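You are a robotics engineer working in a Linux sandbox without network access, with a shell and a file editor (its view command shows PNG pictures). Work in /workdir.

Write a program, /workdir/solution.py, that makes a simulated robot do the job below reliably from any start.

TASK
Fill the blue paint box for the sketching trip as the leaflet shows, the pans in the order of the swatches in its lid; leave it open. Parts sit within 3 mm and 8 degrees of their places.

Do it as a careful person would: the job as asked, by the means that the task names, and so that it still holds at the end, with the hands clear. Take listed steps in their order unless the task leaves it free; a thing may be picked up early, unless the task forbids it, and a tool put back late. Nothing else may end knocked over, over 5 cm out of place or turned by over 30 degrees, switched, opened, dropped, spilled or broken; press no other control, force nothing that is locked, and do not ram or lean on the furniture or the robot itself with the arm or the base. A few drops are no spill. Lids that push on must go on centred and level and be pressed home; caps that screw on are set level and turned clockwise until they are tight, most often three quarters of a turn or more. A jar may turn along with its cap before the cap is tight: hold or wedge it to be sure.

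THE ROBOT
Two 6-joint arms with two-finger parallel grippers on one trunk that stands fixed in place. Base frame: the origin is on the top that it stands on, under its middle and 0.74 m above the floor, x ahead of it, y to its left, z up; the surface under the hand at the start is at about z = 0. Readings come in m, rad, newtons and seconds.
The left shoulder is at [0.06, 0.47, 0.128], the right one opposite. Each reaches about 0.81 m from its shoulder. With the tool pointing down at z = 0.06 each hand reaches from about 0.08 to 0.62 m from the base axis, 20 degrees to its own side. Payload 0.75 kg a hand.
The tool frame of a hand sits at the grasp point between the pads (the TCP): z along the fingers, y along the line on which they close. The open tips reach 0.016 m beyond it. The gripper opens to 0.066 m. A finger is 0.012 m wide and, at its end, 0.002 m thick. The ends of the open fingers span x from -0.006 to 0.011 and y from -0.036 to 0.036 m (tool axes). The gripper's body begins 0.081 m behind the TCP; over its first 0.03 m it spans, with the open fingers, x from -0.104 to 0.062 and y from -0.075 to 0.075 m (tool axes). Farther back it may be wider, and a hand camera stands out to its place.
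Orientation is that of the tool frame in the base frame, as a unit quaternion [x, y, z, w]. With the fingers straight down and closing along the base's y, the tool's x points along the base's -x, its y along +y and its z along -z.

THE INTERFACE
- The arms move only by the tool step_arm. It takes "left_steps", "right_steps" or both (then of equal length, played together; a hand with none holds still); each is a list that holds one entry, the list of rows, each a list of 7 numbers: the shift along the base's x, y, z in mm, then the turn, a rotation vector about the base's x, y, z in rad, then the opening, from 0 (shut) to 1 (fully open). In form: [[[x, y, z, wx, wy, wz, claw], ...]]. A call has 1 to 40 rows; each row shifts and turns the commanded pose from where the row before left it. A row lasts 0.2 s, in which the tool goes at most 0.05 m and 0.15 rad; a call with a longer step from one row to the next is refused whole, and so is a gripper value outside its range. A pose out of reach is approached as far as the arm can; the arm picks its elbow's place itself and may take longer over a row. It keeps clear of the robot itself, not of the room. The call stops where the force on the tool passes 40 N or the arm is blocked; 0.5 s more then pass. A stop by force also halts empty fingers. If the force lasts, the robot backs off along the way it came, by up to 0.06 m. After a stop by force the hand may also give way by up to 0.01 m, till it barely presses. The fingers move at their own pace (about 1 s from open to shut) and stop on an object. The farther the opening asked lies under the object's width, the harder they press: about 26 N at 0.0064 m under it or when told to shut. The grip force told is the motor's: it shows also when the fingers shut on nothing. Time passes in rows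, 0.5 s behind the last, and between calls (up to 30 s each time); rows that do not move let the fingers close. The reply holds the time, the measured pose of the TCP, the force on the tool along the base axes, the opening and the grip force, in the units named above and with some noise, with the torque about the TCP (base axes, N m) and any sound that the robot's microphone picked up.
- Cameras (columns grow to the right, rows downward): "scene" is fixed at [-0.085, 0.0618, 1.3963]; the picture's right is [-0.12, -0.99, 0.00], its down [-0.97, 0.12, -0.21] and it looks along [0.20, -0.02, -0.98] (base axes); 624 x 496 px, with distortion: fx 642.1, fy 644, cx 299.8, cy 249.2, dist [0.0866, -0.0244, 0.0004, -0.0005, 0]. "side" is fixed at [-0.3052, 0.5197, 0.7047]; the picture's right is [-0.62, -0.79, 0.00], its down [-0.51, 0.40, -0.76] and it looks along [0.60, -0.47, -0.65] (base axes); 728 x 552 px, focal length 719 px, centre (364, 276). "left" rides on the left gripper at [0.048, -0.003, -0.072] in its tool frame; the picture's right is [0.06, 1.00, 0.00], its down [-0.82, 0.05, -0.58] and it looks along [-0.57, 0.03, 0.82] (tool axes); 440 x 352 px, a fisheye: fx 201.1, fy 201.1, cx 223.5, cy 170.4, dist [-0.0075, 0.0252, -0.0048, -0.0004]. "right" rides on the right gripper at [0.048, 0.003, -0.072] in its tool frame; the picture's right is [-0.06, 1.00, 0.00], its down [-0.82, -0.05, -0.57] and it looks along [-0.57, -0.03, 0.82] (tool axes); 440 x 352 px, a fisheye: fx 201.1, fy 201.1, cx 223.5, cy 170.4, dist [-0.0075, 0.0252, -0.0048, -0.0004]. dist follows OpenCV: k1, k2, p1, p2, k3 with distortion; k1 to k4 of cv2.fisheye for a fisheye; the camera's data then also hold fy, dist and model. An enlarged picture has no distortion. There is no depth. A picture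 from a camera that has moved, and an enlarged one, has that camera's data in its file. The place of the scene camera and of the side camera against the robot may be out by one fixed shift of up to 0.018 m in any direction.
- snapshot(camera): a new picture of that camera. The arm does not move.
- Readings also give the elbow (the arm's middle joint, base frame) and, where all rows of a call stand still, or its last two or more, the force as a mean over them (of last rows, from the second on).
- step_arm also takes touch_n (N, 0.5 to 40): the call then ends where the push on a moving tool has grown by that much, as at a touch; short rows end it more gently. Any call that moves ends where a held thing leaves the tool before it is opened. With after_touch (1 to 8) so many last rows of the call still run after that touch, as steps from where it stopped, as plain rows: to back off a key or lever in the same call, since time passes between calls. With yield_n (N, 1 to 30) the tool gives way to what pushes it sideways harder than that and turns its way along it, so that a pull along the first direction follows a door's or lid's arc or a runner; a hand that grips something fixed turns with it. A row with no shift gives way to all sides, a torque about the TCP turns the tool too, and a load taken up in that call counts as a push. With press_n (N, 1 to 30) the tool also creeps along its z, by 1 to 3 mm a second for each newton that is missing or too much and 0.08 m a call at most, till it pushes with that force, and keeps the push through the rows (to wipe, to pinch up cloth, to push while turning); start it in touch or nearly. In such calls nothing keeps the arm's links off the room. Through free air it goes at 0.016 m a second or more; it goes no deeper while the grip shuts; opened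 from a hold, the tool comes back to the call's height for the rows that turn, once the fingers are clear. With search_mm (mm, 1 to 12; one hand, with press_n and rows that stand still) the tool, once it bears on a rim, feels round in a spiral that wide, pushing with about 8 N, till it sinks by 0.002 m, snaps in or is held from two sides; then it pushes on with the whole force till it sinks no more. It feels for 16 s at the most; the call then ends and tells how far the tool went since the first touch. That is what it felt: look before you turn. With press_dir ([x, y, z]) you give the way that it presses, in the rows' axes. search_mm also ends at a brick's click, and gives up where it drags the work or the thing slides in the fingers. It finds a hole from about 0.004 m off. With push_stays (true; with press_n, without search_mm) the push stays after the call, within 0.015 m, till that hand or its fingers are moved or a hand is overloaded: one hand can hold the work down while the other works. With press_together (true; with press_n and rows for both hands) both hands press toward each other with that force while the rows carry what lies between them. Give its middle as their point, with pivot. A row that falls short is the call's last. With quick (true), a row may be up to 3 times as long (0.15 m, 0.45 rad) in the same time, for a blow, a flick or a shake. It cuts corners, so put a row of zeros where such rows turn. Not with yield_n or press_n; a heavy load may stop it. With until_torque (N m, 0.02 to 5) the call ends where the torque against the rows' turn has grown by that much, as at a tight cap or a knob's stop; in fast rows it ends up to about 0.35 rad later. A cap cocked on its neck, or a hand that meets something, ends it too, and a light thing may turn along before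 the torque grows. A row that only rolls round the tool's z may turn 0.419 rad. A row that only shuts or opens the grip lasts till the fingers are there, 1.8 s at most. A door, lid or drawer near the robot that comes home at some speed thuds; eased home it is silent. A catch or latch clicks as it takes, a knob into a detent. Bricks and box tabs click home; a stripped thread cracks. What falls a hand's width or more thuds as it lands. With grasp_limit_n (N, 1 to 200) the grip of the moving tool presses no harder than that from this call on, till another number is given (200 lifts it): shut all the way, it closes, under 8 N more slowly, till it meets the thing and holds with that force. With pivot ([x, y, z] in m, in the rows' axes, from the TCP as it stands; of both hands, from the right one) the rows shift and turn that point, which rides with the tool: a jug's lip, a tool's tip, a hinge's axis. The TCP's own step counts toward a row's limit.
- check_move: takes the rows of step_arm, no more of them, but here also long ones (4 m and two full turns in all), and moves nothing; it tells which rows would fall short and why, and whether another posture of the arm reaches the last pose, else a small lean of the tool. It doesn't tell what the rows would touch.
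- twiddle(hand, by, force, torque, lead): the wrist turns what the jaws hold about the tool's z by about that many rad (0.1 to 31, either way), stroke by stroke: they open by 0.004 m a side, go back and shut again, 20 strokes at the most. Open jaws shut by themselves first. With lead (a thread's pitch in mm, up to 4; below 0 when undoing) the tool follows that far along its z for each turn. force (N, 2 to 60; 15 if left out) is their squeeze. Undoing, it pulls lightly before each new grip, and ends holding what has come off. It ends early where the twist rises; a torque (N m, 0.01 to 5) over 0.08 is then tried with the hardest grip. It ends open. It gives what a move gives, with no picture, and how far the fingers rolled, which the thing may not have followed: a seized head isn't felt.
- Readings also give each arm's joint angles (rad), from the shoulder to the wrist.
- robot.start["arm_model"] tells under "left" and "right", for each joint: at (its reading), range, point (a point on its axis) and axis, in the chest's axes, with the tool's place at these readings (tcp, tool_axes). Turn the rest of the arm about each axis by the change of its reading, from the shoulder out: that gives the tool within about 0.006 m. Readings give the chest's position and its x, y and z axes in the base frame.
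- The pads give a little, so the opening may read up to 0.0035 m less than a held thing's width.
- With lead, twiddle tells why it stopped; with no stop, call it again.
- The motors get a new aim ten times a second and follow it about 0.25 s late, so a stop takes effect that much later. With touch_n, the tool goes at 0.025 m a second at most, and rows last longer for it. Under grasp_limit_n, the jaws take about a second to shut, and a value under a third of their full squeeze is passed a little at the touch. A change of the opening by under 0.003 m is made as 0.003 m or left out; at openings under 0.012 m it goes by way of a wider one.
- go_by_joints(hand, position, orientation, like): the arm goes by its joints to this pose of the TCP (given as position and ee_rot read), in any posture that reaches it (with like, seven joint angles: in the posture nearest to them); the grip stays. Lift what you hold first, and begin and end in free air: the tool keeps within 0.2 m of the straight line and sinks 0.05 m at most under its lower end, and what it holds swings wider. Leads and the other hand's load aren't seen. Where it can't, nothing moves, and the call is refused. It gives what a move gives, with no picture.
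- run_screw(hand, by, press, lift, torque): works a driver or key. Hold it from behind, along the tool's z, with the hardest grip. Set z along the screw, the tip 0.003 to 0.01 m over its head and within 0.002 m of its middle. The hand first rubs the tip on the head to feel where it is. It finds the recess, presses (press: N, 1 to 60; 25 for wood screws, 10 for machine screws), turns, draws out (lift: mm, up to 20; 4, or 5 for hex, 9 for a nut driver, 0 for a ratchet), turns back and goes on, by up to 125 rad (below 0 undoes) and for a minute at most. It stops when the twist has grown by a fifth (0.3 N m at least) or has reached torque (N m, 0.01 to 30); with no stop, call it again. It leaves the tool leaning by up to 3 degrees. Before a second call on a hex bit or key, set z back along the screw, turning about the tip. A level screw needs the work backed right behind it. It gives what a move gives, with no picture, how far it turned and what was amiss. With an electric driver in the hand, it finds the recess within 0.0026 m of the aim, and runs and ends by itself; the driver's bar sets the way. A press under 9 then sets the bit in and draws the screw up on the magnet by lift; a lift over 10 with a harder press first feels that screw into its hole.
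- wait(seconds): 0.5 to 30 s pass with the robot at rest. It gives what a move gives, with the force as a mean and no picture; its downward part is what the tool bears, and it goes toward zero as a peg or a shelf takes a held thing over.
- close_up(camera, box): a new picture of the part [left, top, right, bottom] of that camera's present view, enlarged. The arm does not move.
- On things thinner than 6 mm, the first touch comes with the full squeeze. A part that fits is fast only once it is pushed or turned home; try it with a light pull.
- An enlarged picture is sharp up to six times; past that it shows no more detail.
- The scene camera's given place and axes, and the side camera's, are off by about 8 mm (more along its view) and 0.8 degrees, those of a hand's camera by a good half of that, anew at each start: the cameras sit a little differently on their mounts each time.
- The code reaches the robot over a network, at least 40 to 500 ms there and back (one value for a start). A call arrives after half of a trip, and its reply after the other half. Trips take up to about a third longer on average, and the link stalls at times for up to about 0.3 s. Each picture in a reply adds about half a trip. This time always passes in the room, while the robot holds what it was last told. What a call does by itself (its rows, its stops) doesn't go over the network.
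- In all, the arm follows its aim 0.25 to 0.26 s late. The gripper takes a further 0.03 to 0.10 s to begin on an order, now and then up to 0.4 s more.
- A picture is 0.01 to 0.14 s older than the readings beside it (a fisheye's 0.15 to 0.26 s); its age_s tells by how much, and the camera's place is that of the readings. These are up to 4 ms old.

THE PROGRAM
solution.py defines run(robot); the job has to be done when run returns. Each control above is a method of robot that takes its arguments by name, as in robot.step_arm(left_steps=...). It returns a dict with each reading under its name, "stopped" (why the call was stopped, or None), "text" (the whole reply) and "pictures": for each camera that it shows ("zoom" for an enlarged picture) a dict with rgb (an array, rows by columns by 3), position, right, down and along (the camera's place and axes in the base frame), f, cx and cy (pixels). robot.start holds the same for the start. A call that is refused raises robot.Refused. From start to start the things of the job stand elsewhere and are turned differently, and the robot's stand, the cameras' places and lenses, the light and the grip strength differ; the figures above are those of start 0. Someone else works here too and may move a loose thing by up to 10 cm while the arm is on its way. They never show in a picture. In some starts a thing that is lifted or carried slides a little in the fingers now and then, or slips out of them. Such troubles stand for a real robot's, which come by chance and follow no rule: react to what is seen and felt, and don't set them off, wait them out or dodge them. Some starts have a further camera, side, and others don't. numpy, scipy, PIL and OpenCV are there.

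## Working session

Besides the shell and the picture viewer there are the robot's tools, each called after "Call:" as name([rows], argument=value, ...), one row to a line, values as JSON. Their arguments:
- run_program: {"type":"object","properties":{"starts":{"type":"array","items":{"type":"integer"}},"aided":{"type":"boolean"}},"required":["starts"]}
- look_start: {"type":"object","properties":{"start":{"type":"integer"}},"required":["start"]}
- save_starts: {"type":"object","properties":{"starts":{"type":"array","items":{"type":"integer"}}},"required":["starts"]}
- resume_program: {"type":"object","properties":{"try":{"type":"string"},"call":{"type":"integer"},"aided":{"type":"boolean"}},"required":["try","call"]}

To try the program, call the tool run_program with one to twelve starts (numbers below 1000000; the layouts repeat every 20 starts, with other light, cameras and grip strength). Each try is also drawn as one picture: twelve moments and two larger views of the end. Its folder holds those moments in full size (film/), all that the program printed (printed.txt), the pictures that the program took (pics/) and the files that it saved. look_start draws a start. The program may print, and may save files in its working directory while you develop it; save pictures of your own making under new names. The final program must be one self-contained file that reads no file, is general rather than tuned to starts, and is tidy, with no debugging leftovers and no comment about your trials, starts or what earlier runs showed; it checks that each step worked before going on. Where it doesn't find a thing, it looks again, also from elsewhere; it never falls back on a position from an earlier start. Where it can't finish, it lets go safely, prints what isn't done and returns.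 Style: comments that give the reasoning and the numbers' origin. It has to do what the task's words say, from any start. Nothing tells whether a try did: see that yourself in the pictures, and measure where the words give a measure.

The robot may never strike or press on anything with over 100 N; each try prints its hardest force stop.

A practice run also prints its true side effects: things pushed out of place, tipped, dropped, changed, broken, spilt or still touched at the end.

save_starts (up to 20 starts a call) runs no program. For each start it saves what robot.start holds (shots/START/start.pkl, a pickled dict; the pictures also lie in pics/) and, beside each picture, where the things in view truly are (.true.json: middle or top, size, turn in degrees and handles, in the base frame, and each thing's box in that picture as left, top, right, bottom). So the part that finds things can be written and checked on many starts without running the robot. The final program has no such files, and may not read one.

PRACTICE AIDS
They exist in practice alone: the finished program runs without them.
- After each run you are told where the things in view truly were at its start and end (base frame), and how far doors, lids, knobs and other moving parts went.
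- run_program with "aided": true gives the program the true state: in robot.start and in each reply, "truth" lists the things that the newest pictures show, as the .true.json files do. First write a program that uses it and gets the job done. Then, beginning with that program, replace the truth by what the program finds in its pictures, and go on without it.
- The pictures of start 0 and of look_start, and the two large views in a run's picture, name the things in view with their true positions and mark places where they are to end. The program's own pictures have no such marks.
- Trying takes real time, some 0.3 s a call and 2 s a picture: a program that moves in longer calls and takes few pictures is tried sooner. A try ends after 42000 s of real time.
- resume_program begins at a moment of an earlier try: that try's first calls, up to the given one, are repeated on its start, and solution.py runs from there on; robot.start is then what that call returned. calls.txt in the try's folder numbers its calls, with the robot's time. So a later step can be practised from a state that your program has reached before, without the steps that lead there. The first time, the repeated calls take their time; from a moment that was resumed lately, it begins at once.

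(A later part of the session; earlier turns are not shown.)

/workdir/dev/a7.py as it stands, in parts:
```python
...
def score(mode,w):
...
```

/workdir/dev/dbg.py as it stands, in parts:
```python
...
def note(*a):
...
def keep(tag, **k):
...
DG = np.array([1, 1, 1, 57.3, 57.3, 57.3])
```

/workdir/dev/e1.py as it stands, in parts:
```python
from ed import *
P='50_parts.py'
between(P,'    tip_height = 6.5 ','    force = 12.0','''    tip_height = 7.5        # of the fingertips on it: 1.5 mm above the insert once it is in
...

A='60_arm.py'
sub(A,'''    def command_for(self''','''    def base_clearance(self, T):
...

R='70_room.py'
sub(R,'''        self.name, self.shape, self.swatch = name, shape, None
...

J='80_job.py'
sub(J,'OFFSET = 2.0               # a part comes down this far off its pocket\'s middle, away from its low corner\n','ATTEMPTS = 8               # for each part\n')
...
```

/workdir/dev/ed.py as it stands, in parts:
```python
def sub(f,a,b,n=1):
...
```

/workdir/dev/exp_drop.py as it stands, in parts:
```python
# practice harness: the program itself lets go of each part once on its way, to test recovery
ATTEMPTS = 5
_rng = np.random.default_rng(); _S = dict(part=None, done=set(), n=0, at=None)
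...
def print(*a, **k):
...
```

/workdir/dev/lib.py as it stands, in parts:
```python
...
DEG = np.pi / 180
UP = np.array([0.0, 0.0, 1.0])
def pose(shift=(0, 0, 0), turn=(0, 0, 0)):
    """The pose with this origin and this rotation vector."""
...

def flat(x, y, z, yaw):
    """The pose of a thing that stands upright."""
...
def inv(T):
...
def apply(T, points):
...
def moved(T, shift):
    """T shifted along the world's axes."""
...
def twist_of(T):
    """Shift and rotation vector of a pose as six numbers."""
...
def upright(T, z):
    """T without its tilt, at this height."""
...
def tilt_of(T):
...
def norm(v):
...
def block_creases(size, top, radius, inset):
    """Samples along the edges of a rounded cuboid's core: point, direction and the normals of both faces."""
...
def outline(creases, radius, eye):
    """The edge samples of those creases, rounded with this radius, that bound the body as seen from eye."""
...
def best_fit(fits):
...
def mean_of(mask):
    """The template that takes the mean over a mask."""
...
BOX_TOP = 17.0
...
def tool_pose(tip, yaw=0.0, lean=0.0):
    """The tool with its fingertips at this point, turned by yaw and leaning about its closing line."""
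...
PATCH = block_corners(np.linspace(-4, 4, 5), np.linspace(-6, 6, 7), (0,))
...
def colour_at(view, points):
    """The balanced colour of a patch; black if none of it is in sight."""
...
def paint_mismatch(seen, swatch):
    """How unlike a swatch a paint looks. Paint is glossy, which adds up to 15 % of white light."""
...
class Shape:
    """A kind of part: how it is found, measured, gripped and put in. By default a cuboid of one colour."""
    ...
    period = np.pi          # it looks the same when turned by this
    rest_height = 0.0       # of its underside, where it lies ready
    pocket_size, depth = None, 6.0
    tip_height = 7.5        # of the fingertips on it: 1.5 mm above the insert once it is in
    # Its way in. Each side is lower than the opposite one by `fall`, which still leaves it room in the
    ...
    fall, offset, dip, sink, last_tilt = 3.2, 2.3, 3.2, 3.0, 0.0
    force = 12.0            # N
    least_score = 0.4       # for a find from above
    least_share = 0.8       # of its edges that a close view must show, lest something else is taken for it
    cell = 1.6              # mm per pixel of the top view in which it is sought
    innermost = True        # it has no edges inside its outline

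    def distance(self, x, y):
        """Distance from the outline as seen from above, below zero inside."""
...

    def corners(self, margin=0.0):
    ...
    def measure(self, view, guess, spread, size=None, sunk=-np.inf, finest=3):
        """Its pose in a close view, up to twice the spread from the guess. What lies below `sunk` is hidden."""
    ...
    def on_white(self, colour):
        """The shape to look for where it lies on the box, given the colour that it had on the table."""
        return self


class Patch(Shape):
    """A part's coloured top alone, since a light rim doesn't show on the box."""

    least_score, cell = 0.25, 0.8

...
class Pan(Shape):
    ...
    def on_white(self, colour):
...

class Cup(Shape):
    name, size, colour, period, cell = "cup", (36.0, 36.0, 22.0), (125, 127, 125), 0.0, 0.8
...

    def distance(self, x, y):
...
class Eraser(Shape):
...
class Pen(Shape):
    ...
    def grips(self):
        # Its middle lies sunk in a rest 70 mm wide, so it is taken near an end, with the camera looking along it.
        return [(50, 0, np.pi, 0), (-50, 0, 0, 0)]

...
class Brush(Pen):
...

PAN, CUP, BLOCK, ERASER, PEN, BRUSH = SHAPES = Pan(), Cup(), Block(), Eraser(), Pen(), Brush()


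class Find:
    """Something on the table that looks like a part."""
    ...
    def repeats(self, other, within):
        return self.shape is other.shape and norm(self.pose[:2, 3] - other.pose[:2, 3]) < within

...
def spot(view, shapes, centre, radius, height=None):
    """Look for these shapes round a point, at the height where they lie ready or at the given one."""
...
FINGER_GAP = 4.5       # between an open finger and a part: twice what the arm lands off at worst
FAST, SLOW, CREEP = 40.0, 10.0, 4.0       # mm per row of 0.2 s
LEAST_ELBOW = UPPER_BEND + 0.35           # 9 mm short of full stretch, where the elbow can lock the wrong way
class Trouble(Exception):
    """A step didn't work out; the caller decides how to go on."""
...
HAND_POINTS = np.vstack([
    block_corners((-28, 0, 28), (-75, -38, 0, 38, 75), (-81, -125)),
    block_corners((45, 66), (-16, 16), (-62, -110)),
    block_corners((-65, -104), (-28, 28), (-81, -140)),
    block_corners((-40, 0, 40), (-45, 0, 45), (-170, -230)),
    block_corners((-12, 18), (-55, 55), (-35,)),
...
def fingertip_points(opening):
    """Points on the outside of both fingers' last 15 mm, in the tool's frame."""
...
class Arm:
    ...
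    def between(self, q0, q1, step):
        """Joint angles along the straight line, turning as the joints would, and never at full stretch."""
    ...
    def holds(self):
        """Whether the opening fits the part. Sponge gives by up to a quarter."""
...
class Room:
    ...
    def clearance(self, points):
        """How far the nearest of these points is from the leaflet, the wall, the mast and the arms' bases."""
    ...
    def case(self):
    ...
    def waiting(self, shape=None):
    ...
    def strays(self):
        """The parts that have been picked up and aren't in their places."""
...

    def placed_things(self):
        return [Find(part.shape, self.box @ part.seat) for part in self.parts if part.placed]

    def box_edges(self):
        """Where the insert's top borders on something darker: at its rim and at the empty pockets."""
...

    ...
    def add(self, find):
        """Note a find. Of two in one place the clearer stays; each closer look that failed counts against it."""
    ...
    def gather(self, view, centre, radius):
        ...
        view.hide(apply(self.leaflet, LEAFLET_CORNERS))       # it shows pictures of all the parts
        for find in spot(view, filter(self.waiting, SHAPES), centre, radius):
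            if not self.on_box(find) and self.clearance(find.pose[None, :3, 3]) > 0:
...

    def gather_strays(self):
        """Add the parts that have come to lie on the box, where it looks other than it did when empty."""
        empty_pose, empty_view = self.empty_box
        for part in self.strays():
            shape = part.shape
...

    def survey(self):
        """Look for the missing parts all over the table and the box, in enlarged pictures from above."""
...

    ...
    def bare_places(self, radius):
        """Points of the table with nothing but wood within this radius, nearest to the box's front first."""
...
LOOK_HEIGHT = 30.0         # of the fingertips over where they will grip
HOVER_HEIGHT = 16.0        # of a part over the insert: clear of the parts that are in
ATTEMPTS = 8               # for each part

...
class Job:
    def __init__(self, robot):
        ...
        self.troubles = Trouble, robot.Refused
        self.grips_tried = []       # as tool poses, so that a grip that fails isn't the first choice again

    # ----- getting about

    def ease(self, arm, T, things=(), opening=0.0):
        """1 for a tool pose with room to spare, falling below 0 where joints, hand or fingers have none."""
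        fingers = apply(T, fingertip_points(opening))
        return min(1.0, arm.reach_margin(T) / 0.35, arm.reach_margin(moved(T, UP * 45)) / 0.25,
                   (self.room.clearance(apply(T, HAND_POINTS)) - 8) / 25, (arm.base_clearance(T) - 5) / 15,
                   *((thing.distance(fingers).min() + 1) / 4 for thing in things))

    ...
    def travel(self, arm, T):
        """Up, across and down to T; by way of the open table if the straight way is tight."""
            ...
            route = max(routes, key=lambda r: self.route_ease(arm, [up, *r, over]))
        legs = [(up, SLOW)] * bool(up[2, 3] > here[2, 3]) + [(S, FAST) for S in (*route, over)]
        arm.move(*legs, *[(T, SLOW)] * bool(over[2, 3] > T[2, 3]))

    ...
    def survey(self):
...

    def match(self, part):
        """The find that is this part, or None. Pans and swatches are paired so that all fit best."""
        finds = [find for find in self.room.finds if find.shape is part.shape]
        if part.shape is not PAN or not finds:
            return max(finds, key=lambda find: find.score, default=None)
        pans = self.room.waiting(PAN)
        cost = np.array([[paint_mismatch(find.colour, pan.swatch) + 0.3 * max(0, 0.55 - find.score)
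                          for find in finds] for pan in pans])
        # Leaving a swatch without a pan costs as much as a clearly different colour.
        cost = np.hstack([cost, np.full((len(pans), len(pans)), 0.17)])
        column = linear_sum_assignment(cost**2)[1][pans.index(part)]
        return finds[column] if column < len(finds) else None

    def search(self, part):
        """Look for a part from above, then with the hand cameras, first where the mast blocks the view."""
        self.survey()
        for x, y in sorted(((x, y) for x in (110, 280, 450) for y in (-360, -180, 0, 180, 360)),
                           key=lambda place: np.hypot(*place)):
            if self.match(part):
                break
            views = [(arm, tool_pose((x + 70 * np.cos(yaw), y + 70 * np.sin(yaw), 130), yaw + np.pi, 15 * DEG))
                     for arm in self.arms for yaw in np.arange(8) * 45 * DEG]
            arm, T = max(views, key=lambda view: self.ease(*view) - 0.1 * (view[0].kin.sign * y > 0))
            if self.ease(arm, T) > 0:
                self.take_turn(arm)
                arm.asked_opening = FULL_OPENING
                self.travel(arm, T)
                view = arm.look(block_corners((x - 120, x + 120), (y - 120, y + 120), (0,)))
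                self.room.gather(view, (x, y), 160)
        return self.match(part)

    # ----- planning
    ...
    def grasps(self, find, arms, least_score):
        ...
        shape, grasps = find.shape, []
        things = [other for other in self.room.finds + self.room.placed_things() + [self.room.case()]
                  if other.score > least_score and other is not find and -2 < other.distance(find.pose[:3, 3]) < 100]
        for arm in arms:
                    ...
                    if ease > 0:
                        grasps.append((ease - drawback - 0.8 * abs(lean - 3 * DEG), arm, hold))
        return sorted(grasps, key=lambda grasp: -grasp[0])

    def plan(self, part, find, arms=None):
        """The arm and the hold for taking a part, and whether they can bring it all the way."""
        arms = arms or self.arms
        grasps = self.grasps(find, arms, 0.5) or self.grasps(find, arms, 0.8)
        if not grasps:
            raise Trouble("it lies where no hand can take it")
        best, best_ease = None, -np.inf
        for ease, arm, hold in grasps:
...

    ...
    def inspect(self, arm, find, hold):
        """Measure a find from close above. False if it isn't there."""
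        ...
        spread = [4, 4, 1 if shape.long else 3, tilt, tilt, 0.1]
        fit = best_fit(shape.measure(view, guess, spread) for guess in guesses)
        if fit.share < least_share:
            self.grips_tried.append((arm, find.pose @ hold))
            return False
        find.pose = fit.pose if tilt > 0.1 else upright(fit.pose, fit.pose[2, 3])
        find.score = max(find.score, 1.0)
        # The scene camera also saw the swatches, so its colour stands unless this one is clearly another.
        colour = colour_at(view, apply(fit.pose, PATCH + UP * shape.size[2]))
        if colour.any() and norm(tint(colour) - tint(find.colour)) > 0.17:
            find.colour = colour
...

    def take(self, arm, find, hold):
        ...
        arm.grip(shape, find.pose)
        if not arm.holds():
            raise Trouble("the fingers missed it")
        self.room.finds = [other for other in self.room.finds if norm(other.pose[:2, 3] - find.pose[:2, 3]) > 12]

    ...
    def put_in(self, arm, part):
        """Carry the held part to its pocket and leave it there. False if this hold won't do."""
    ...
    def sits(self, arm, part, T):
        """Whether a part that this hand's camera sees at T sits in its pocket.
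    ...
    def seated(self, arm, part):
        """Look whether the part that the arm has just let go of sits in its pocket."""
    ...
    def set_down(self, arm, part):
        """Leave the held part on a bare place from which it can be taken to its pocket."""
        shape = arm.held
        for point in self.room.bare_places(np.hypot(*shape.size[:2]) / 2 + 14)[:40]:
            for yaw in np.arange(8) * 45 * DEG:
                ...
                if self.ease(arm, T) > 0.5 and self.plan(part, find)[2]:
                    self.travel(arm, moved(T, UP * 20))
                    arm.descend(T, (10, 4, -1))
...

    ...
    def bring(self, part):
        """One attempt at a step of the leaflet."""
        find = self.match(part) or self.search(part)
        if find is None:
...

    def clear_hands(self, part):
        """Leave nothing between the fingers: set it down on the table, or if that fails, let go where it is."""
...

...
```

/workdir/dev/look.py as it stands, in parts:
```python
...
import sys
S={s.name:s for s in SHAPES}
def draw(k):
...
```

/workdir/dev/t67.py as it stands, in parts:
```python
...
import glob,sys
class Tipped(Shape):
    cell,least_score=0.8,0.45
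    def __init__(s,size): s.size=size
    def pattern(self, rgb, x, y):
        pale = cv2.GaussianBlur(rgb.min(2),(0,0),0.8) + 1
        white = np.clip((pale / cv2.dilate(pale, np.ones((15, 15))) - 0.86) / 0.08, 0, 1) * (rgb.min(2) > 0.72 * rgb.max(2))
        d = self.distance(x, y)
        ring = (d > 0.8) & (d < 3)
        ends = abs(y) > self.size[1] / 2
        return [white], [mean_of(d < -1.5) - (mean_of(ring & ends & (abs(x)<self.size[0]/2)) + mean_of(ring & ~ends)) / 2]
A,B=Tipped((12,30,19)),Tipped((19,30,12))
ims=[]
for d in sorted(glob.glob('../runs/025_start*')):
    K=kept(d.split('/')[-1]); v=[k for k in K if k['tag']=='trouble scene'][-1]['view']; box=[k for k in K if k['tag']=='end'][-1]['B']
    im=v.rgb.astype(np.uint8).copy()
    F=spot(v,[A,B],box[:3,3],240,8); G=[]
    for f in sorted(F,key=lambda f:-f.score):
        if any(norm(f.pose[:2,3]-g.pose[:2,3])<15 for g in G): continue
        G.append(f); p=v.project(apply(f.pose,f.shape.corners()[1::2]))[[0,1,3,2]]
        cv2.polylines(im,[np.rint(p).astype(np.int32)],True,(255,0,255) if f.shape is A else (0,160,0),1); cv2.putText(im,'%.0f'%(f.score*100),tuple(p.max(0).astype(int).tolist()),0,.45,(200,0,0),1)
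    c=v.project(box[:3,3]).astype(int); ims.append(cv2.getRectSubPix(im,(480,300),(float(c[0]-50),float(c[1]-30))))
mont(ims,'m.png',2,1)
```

View /workdir/dev/m.png

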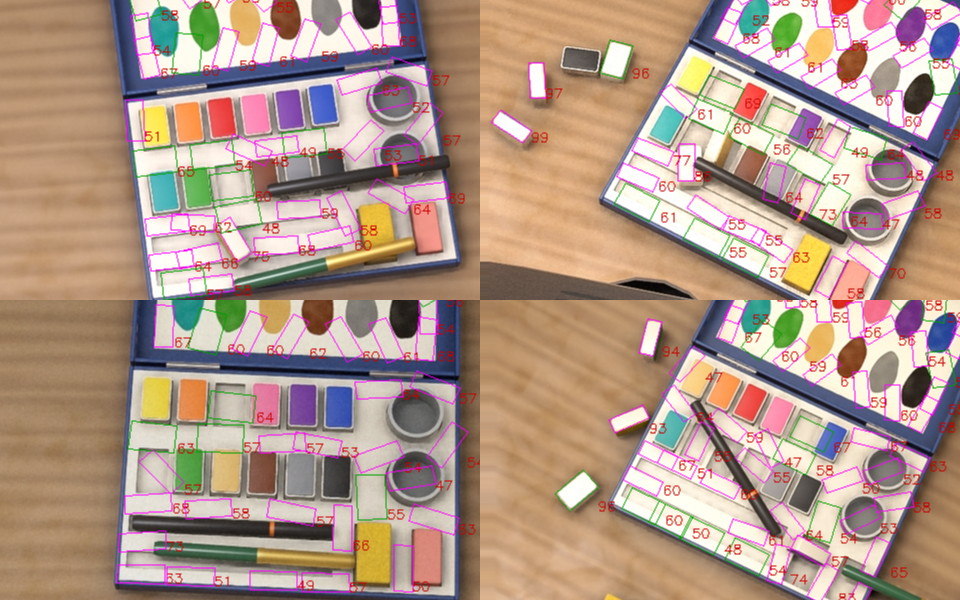

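```bash
cd /workdir/dev; python3 - <<'E'
from ed import *
# ---- parts
sub('50_parts.py','''    force = 12.0            # N
''','''    force = 12.0            # N
    best_lean = 3 * DEG     # of the hand that takes it
''')
sub('50_parts.py','''        """The shape to look for where it lies on the box, given the colour that it had on the table."""
        return self

''','''        """The shape to look for where it lies on the box, given the colour that it had on the table."""
        return self

    def laid_down(self, hold):
        """The shape that it shows once it is set down from this hold, and the tool's pose in that one's frame."""
        return self, hold

''')
sub('50_parts.py','''class Cup(Shape):''','''class Tipped(Shape):
    """A pan that has fallen onto its side or its face, and is all white from above.

    It is taken with the hand leaning one way and set down with it leaning the other. That rolls it
    by 70 degrees, past the 58 at which it falls on to the next face.
    """

    cell, least_score, least_share, force, best_lean = 0.8, 0.7, 0.7, Pan.force, 28 * DEG

    def __init__(self, name, width, height):
        self.name, self.size, self.tip_height = name, (width, Pan.size[1], height), height / 2 - 3

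    def pattern(self, rgb, x, y):
        # Even on the insert, its top is brighter than the shade round it.
        pale = cv2.GaussianBlur(rgb.min(2), (0, 0), 0.8) + 1
        bright = np.clip((pale / cv2.dilate(pale, np.ones((15, 15))) - 0.86) / 0.08, 0, 1)
        d = self.distance(x, y)
        ends, sides = ((d > 0.8) & (d < 3) & (abs(along) < size / 2) for along, size in zip((x, y), self.size))
        return [bright * (pale > 0.72 * rgb.max(2))], [mean_of(d < -1.5) - (mean_of(ends) + mean_of(sides)) / 2]

    def image(self, view):
        return -PAN.image(view)

    def edges(self, eye, size):
        return outline(block_creases((*size[:2], 2.0), size[2], 1.0, 2.0), 1.0, eye)

    def grips(self):
        # Which way the paint faces isn't known, so it is rolled on the same way if possible.
        return [(0, 0, 0, 0), (0, 0, np.pi, 1.0), *Shape.grips(self)[1::2]]

    def laid_down(self, hold):
        T = tool_pose((0, 0, 0), lean=-42 * DEG if abs(hold[1, 1]) > 0.7 else np.arcsin(hold[2, 0]))
        lowest = apply(T @ inv(hold), self.corners())[:, 2].min()
        return ON_FACE if self is ON_SIDE else ON_SIDE, moved(T, -UP * lowest)


class Cup(Shape):''')
sub('50_parts.py','''Eraser(), Pen(), Brush()
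''','''Eraser(), Pen(), Brush()
ON_FACE, ON_SIDE = TIPPED = Tipped("pan on its face", 19.0, 12.0), Tipped("pan on its side", 12.0, 19.0)
''')
sub('50_parts.py','''        return [(50, 0, np.pi, 0), (-50, 0, 0, 0)]''','''        return [(end * x, 0, np.pi * (end > 0), 0.1 * abs(x - 50)) for end in (1, -1) for x in (50, 57, 40, 30)]''')
# ---- arm
sub('60_arm.py','''FAST, SLOW, CREEP = 40.0, 10.0, 4.0       # mm per row of 0.2 s''','''FAST, GENTLE, SLOW, CREEP = 40.0, 16.0, 10.0, 4.0       # mm per row of 0.2 s''')
# ---- room
sub('70_room.py','''        for find in spot(view, filter(self.waiting, SHAPES), centre, radius):''','''        for find in spot(view, [*filter(self.waiting, SHAPES), *self.tipped_shapes()], centre, radius):''')
sub('70_room.py','''    def placed_things(self):''','''    def tipped_shapes(self):
        return TIPPED if any(part.shape is PAN for part in self.strays()) else ()

    def placed_things(self):''')
between('70_room.py','''        empty_pose, empty_view = self.empty_box
''','''    def survey(self):''','''        (empty_pose, empty_view), centre = self.empty_box, self.case().pose[:3, 3]
        for part in self.strays():
            shape = part.shape
            for find in spot(self.box_view, [shape.on_white(part.colour)], centre, 190, BOX_TOP):
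                top = apply(find.pose, PATCH + UP * shape.size[2])
                before = colour_at(empty_view, apply(empty_pose @ inv(self.box), top))
                changed = abs(np.log((colour_at(self.box_view, top) + 20) / (before + 20))).max() > 0.2
                # What shows where a part was put is most likely that part.
                near = any(thing.distance(find.pose[:3, 3]) < 4 for thing in self.placed_things())
                find = Find(shape, find.pose, find.score + (0.2 if near else 0.5), find.colour)
                if changed and self.on_box(find) and not any(find.repeats(thing, 12) for thing in self.placed_things()):
                    self.add(find)
        for find in filter(self.on_box, spot(self.box_view, self.tipped_shapes(), centre, 190, BOX_TOP)):
            self.add(find)

''')
sub('50_parts.py','''        return self.shape is other.shape and norm(''','''        alike = self.shape is other.shape or (self.shape in TIPPED and other.shape in TIPPED)
        return alike and norm(''')
# ---- job
sub('80_job.py','ATTEMPTS = 8  ','ATTEMPTS = 12 ')
sub('80_job.py','''first choice again
''','''first choice again
        self.searches_left = 4      # with the hand cameras, which take minutes
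''')
sub('80_job.py','''        fingers = apply(T, fingertip_points(opening))
''','''        hand = apply(T, HAND_POINTS)
        points = np.vstack([apply(T, fingertip_points(opening)), hand - UP * 6])
''')
sub('80_job.py','(self.room.clearance(apply(T, HAND_POINTS)) - 8) / 25','(self.room.clearance(hand) - 8) / 25')
sub('80_job.py','thing.distance(fingers)','thing.distance(points)')
sub('80_job.py','''        legs = [(up, SLOW)] * bool(up[2, 3] > here[2, 3]) + [(S, FAST) for S in (*route, over)]''','''        legs = [(up, SLOW)] * bool(up[2, 3] > here[2, 3]) + [(S, GENTLE if arm.held else FAST) for S in (*route, over)]''')
between('80_job.py','''    def match(self, part):''','''            views = [(arm, tool_pose''','''    def match(self, part):
        """The find that is this part, or None. Pans and swatches are paired so that all fit best."""
        finds = [find for find in self.room.finds if part.shape is (PAN if find.shape in TIPPED else find.shape)]
        if part.shape is not PAN or not finds:
            return max(finds, key=lambda find: find.score, default=None)

        def doubt(find, pan):
            if find.shape is PAN:
                return paint_mismatch(find.colour, pan.swatch) + 0.3 * max(0, 0.55 - find.score)
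            return 0.2 - 0.1 * find.score if pan in self.room.strays() else 1.0

        # Leaving a swatch without a pan costs as much as a clearly different colour.
        pans = self.room.waiting(PAN)
        cost = np.array([[doubt(find, pan) for find in finds] + [0.17] * len(pans) for pan in pans])
        column = linear_sum_assignment(cost**2)[1][pans.index(part)]
        return finds[column] if column < len(finds) else None

    def all_found(self, part):
        """Whether the part and the later ones of its kind have finds. If not, one may be taken for another."""
        parts = self.room.waiting(part.shape)
        return all(map(self.match, parts[parts.index(part):]))

    def search(self, part):
        """Look for a part with the hand cameras, first where the mast blocks the view from above."""
        self.searches_left -= 1
        for x, y in sorted(((x, y) for x in (110, 280, 450) for y in (-360, -180, 0, 180, 360)),
                           key=lambda place: np.hypot(*place)):
            if self.all_found(part):
                return
''')
sub('80_job.py','''(x, y), 160)
        return self.match(part)
''','''(x, y), 160)
''')
sub('80_job.py','''        things = [other for other in self.room.finds + self.room.placed_things() + [self.room.case()]
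                  if other.score > least_score and other is not find and -2 < other.distance(find.pose[:3, 3]) < 100]''','''        things = [other for other in self.room.things(least_score) if -2 < other.distance(find.pose[:3, 3]) < 100]''')
sub('70_room.py','''    def box_edges(self):''','''    def things(self, least_score):
        """What the fingers have to keep off: the box, the parts in it, and the finds of more than this score."""
        return [thing for thing in self.finds + self.placed_things() + [self.case()] if thing.score > least_score]

    def box_edges(self):''')
sub('80_job.py','abs(lean - 3 * DEG)','abs(lean - shape.best_lean)')
sub('80_job.py','''    def plan(self, part, find, arms=None):
        """The arm and the hold for taking a part, and whether they can bring it all the way."""
        arms = arms or self.arms
        grasps = self.grasps(find, arms, 0.5) or self.grasps(find, arms, 0.8)
        if not grasps:
            raise Trouble("it lies where no hand can take it")
''','''    def plan(self, part, find, arms=None, only_look=False):
        """The arm and the hold for taking a part, and whether they can bring it all the way."""
        arms = arms or self.arms
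        grasps = self.grasps(find, arms, 0.5) or self.grasps(find, arms, np.inf if only_look else 0.8)
        if not grasps:
            raise Trouble("it lies where no hand can take it")
        if find.shape in TIPPED:
            return *grasps[0][1:], False
''')
sub('80_job.py','''        fit = best_fit(shape.measure(view, guess, spread) for guess in guesses)
        note("   inspect", round(fit.share, 2), fit.count, twist_of(inv(find.pose) @ fit.pose) * DG)  #DBG
        keep("inspect", name=shape.name, view=view, T=find.pose, F=fit.pose)  #DBG
        if fit.share < least_share:
            self.grips_tried.append((arm, find.pose @ hold))
            return False
        find.pose = fit.pose if tilt > 0.1 else upright(fit.pose, fit.pose[2, 3])
        find.score = max(find.score, 1.0)
''','''        fits = {lie: best_fit(lie.measure(view, guess, spread) for guess in guesses)
                for lie in ((PAN, *TIPPED) if shape in TIPPED else (shape,))}
        shape = max(fits, key=lambda lie: fits[lie].share + 0.1 * (lie is PAN))
        fit = fits[shape]
        note("   inspect", round(fit.share, 2), fit.count, twist_of(inv(find.pose) @ fit.pose) * DG, *[round(f.share, 2) for f in fits.values()] * (len(fits) > 1))  #DBG
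        keep("inspect", name=shape.name, view=view, T=find.pose, F=fit.pose)  #DBG
        if fit.share < least_share:
            self.grips_tried.append((arm, find.pose @ hold))
            return False
        find.pose = fit.pose if tilt > 0.1 else upright(fit.pose, fit.pose[2, 3])
        find.shape, find.score = shape, max(find.score, 1.0)
''')
between('80_job.py','''        shape = arm.held
        for point in self.room.bare_places''','''                    self.travel(arm, moved(T, UP * 20))''','''        shape, hold = arm.held.laid_down(arm.hold)
        for point in self.room.bare_places(np.hypot(*shape.size[:2]) / 2 + 14)[:40]:
            for yaw in np.arange(8) * 45 * DEG:
                find = Find(shape, flat(*point, yaw), colour=part.colour)
                T = find.pose @ hold
                # A tipped pan may have to be rolled on from there.
                poses = [T] + [find.pose @ tool_pose(UP * 6, 0, shape.best_lean)] * (shape in TIPPED)
                if (all(self.ease(arm, S, self.room.things(0.5)) > 0.5 for S in poses)
                        and self.plan(part, Find(part.shape, find.pose))[2]):
''')
between('80_job.py','''        find = self.match(part) or self.search(part)''','''    def clear_hands''','''        if not self.all_found(part):
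            self.survey()
            if self.searches_left and not self.all_found(part):
                self.search(part)
        find = self.match(part)
        if find is None:
            self.room.mistakes.clear()       # one of them may be the part after all
            raise Trouble("it can't be found")
        # How high it lies on the box, and so what is in the fingers' way, only shows from close by.
        shape, on_box = find.shape, self.room.on_box(find)
        arm, hold, _ = self.plan(part, find, only_look=on_box)
        if not self.inspect(arm, find, hold):
            self.room.mistakes.append(find)
            raise Trouble("it isn't where it was seen")
        if self.match(part) is not find or find.shape is not shape:
            return
        if on_box:
            if shape is part.shape and not shape.long and self.sits(arm, part, find.pose):
                part.placed = True
                self.room.finds.remove(find)
                return
            hold = self.plan(part, find, [arm])[1]
            self.travel(arm, moved(find.pose @ hold, UP * LOOK_HEIGHT))
        if part.colour is None:
            part.colour = find.colour
        self.take(arm, find, hold)
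        if shape is part.shape and self.put_in(arm, part):
            part.placed = self.seated(arm, part)
        else:
            self.set_down(arm, part)

''')
sub('80_job.py','''        if not arm.holds():
            raise Trouble("the fingers missed it")''','''        if not arm.holds():
            self.room.mistakes.append(find)
            raise Trouble("the fingers missed it")''')
E
sed -i 's/^ATTEMPTS = 5/ATTEMPTS = 9/' exp_drop.py; sed -i 's/S={s.name:s for s in SHAPES}/S={s.name:s for s in SHAPES+TIPPED}/' look.py
cd ..; python3 build.py dev/dbg.py dev/exp_drop.py; cd dev; python3 - <<'E'
from lib import *
np.set_printoptions(precision=2,suppress=True)
for sh in TIPPED:
  for yaw,lean in ((0,28),(np.pi,28),(np.pi/2,20),(-np.pi/2,-10)):
    h=tool_pose((0,0,sh.tip_height+2.3),yaw,lean*DEG); s,T=sh.laid_down(h); print(sh.name,yaw,lean,twist_of(T@inv(h))*[1,1,1,57.3,57.3,57.3],round(tilt_of(T@inv(h))/DEG),apply(T,HAND_POINTS)[:,2].min().round(),apply(T,fingertip_points(30))[:,2].min().round(1),apply(h,fingertip_points(30))[:,2].min().round(1))
print([Find(s,np.eye(4)).distance(np.zeros(3)) for s in SHAPES+TIPPED])
E
python3 t26.py | awk '{n=gsub(/RELAY/,"R"); m=gsub(/NONE/,"N"); x=gsub(/X/,"X"); printf "%s:r%d n%d x%d  ", $1,n,m,x}'
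```

```text
pan on its face 0 28 [  4.98   0.     8.93   0.   -70.01   0.  ] 70 27.0 6.3 2.3
pan on its face 3.141592653589793 28 [   4.98    0.      8.93  103.25   -0.   -147.46] 70 27.0 6.3 2.3
pan on its face 1.5707963267948966 20 [  0.     0.     0.     0.    -0.   -90.01] 0 48.0 3.1 3.1
pan on its face -1.5707963267948966 -10 [ 0.    0.    0.   -0.   -0.   90.01] 0 53.0 4.1 4.1
pan on its side 0 28 [  8.27   0.     5.64   0.   -70.01   0.  ] 70 25.0 4.2 5.8
pan on its side 3.141592653589793 28 [   8.27    0.      5.64  103.25   -0.   -147.46] 70 25.0 4.2 5.8
pan on its side 1.5707963267948966 20 [  0.     0.     0.     0.    -0.   -90.01] 0 51.0 6.6 6.6
pan on its side -1.5707963267948966 -10 [ 0.    0.    0.   -0.   -0.   90.01] 0 56.0 7.6 7.6
[np.float64(-9.5), np.float64(-18.0), np.float64(-11.0), np.float64(-9.0), np.float64(-4.75), np.float64(-4.75), np.float64(-9.5), np.float64(-6.0)]
0:r0 n0 x0  1:r0 n0 x0  2:r0 n0 x0  3:r0 n0 x1  4:r0 n0 x0  5:r0 n0 x0  6:r0 n0 x0  7:r0 n0 x0  8:r0 n0 x0  9:r0 n0 x0  10:r1 n0 x1  11:r1 n0 x1  12:r1 n0 x1  13:r0 n0 x1  14:r0 n0 x1  15:r1 n0 x1  16:r0 n0 x0  17:r0 n0 x0  18:r0 n0 x0  19:r0 n0 x0  
```

```bash
cd /workdir; wc -l src/*.py; ls dev; ls runs | tail -20
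```

```text
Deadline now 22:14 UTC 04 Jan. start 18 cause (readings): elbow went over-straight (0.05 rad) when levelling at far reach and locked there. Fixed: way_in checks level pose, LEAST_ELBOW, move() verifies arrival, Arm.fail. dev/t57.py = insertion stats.
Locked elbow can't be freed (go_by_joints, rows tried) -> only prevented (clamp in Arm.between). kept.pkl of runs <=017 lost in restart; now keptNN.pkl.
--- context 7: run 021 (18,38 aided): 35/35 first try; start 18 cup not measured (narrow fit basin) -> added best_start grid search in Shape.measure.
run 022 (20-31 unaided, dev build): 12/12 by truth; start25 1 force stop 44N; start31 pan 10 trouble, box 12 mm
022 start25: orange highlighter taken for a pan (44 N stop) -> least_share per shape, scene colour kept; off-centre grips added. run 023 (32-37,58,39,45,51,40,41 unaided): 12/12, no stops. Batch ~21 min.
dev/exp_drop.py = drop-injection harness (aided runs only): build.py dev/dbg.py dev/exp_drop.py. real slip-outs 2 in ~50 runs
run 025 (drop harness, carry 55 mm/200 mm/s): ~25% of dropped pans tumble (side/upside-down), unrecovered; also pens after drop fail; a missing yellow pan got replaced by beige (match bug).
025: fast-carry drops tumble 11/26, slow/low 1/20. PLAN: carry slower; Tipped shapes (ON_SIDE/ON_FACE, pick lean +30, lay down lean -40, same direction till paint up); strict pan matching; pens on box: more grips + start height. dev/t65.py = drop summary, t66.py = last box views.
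   77 src/10_geometry.py
  239 src/20_views.py
   58 src/30_box.py
  103 src/40_kinematics.py
  398 src/50_parts.py
  218 src/60_arm.py
  215 src/70_room.py
  573 src/80_job.py
 1881 total
a1.pkl
a1.py
a2.pkl
a2.py
a3.py
a4.py
a5.py
a6.py
a7.py
a8.py
base.py
boxfit0.py
dbg.py
e1.py
e2.py
ed.py
exp1.py
exp2.py
exp3.py
exp4.py
exp5.py
exp_drop.py
exp_elbow.py
geo.py
kin.py
lib.py
look.py
m.png
m2.png
mont.py
mos17.png
mos6.png
pb.py
plot.py
sc0.png
sc1.png
sc2.png
sc3.png
sc4.png
sm.py
src_013
src_014
src_016
src_017
src_021
src_022
src_023
t1.py
t10.pkl
t10.py
t11.py
t12.py
t13.py
t14.py
t15.py
t16.py
t17.py
t18.py
t19.py
t2.pkl
t2.py
t20.py
t21.py
t22.py
t22b.py
t23.py
t24.py
t25.pkl
t25.py
t26.py
t26b.py
t3.py
t30.py
t31.py
t32.py
t33.py
t34.py
t35.py
t36.py
t37.py
t38.py
t39.py
t4.py
t40.py
t41.py
t42.py
t43.py
t44.py
t45.py
t46.py
t47.py
t48.py
t49.py
t5.py
t50.py
t51.py
t52.py
t53.py
t54.py
t55.py
t56.py
t57.py
t58.py
t59.py
t6.py
t60.py
t61.py
t62.py
t63.py
t64.py
t65.py
t66.py
t67.py
t7.py
t8.py
t9.pkl
t9.py
viz.py
023_start32
023_start33
023_start34
023_start35
023_start36
023_start37
023_start39
023_start40
023_start41
023_start45
023_start51
023_start58
024_start0
024_start13
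024_start16
024_start5
025_start0
025_start13
025_start16
025_start5
```

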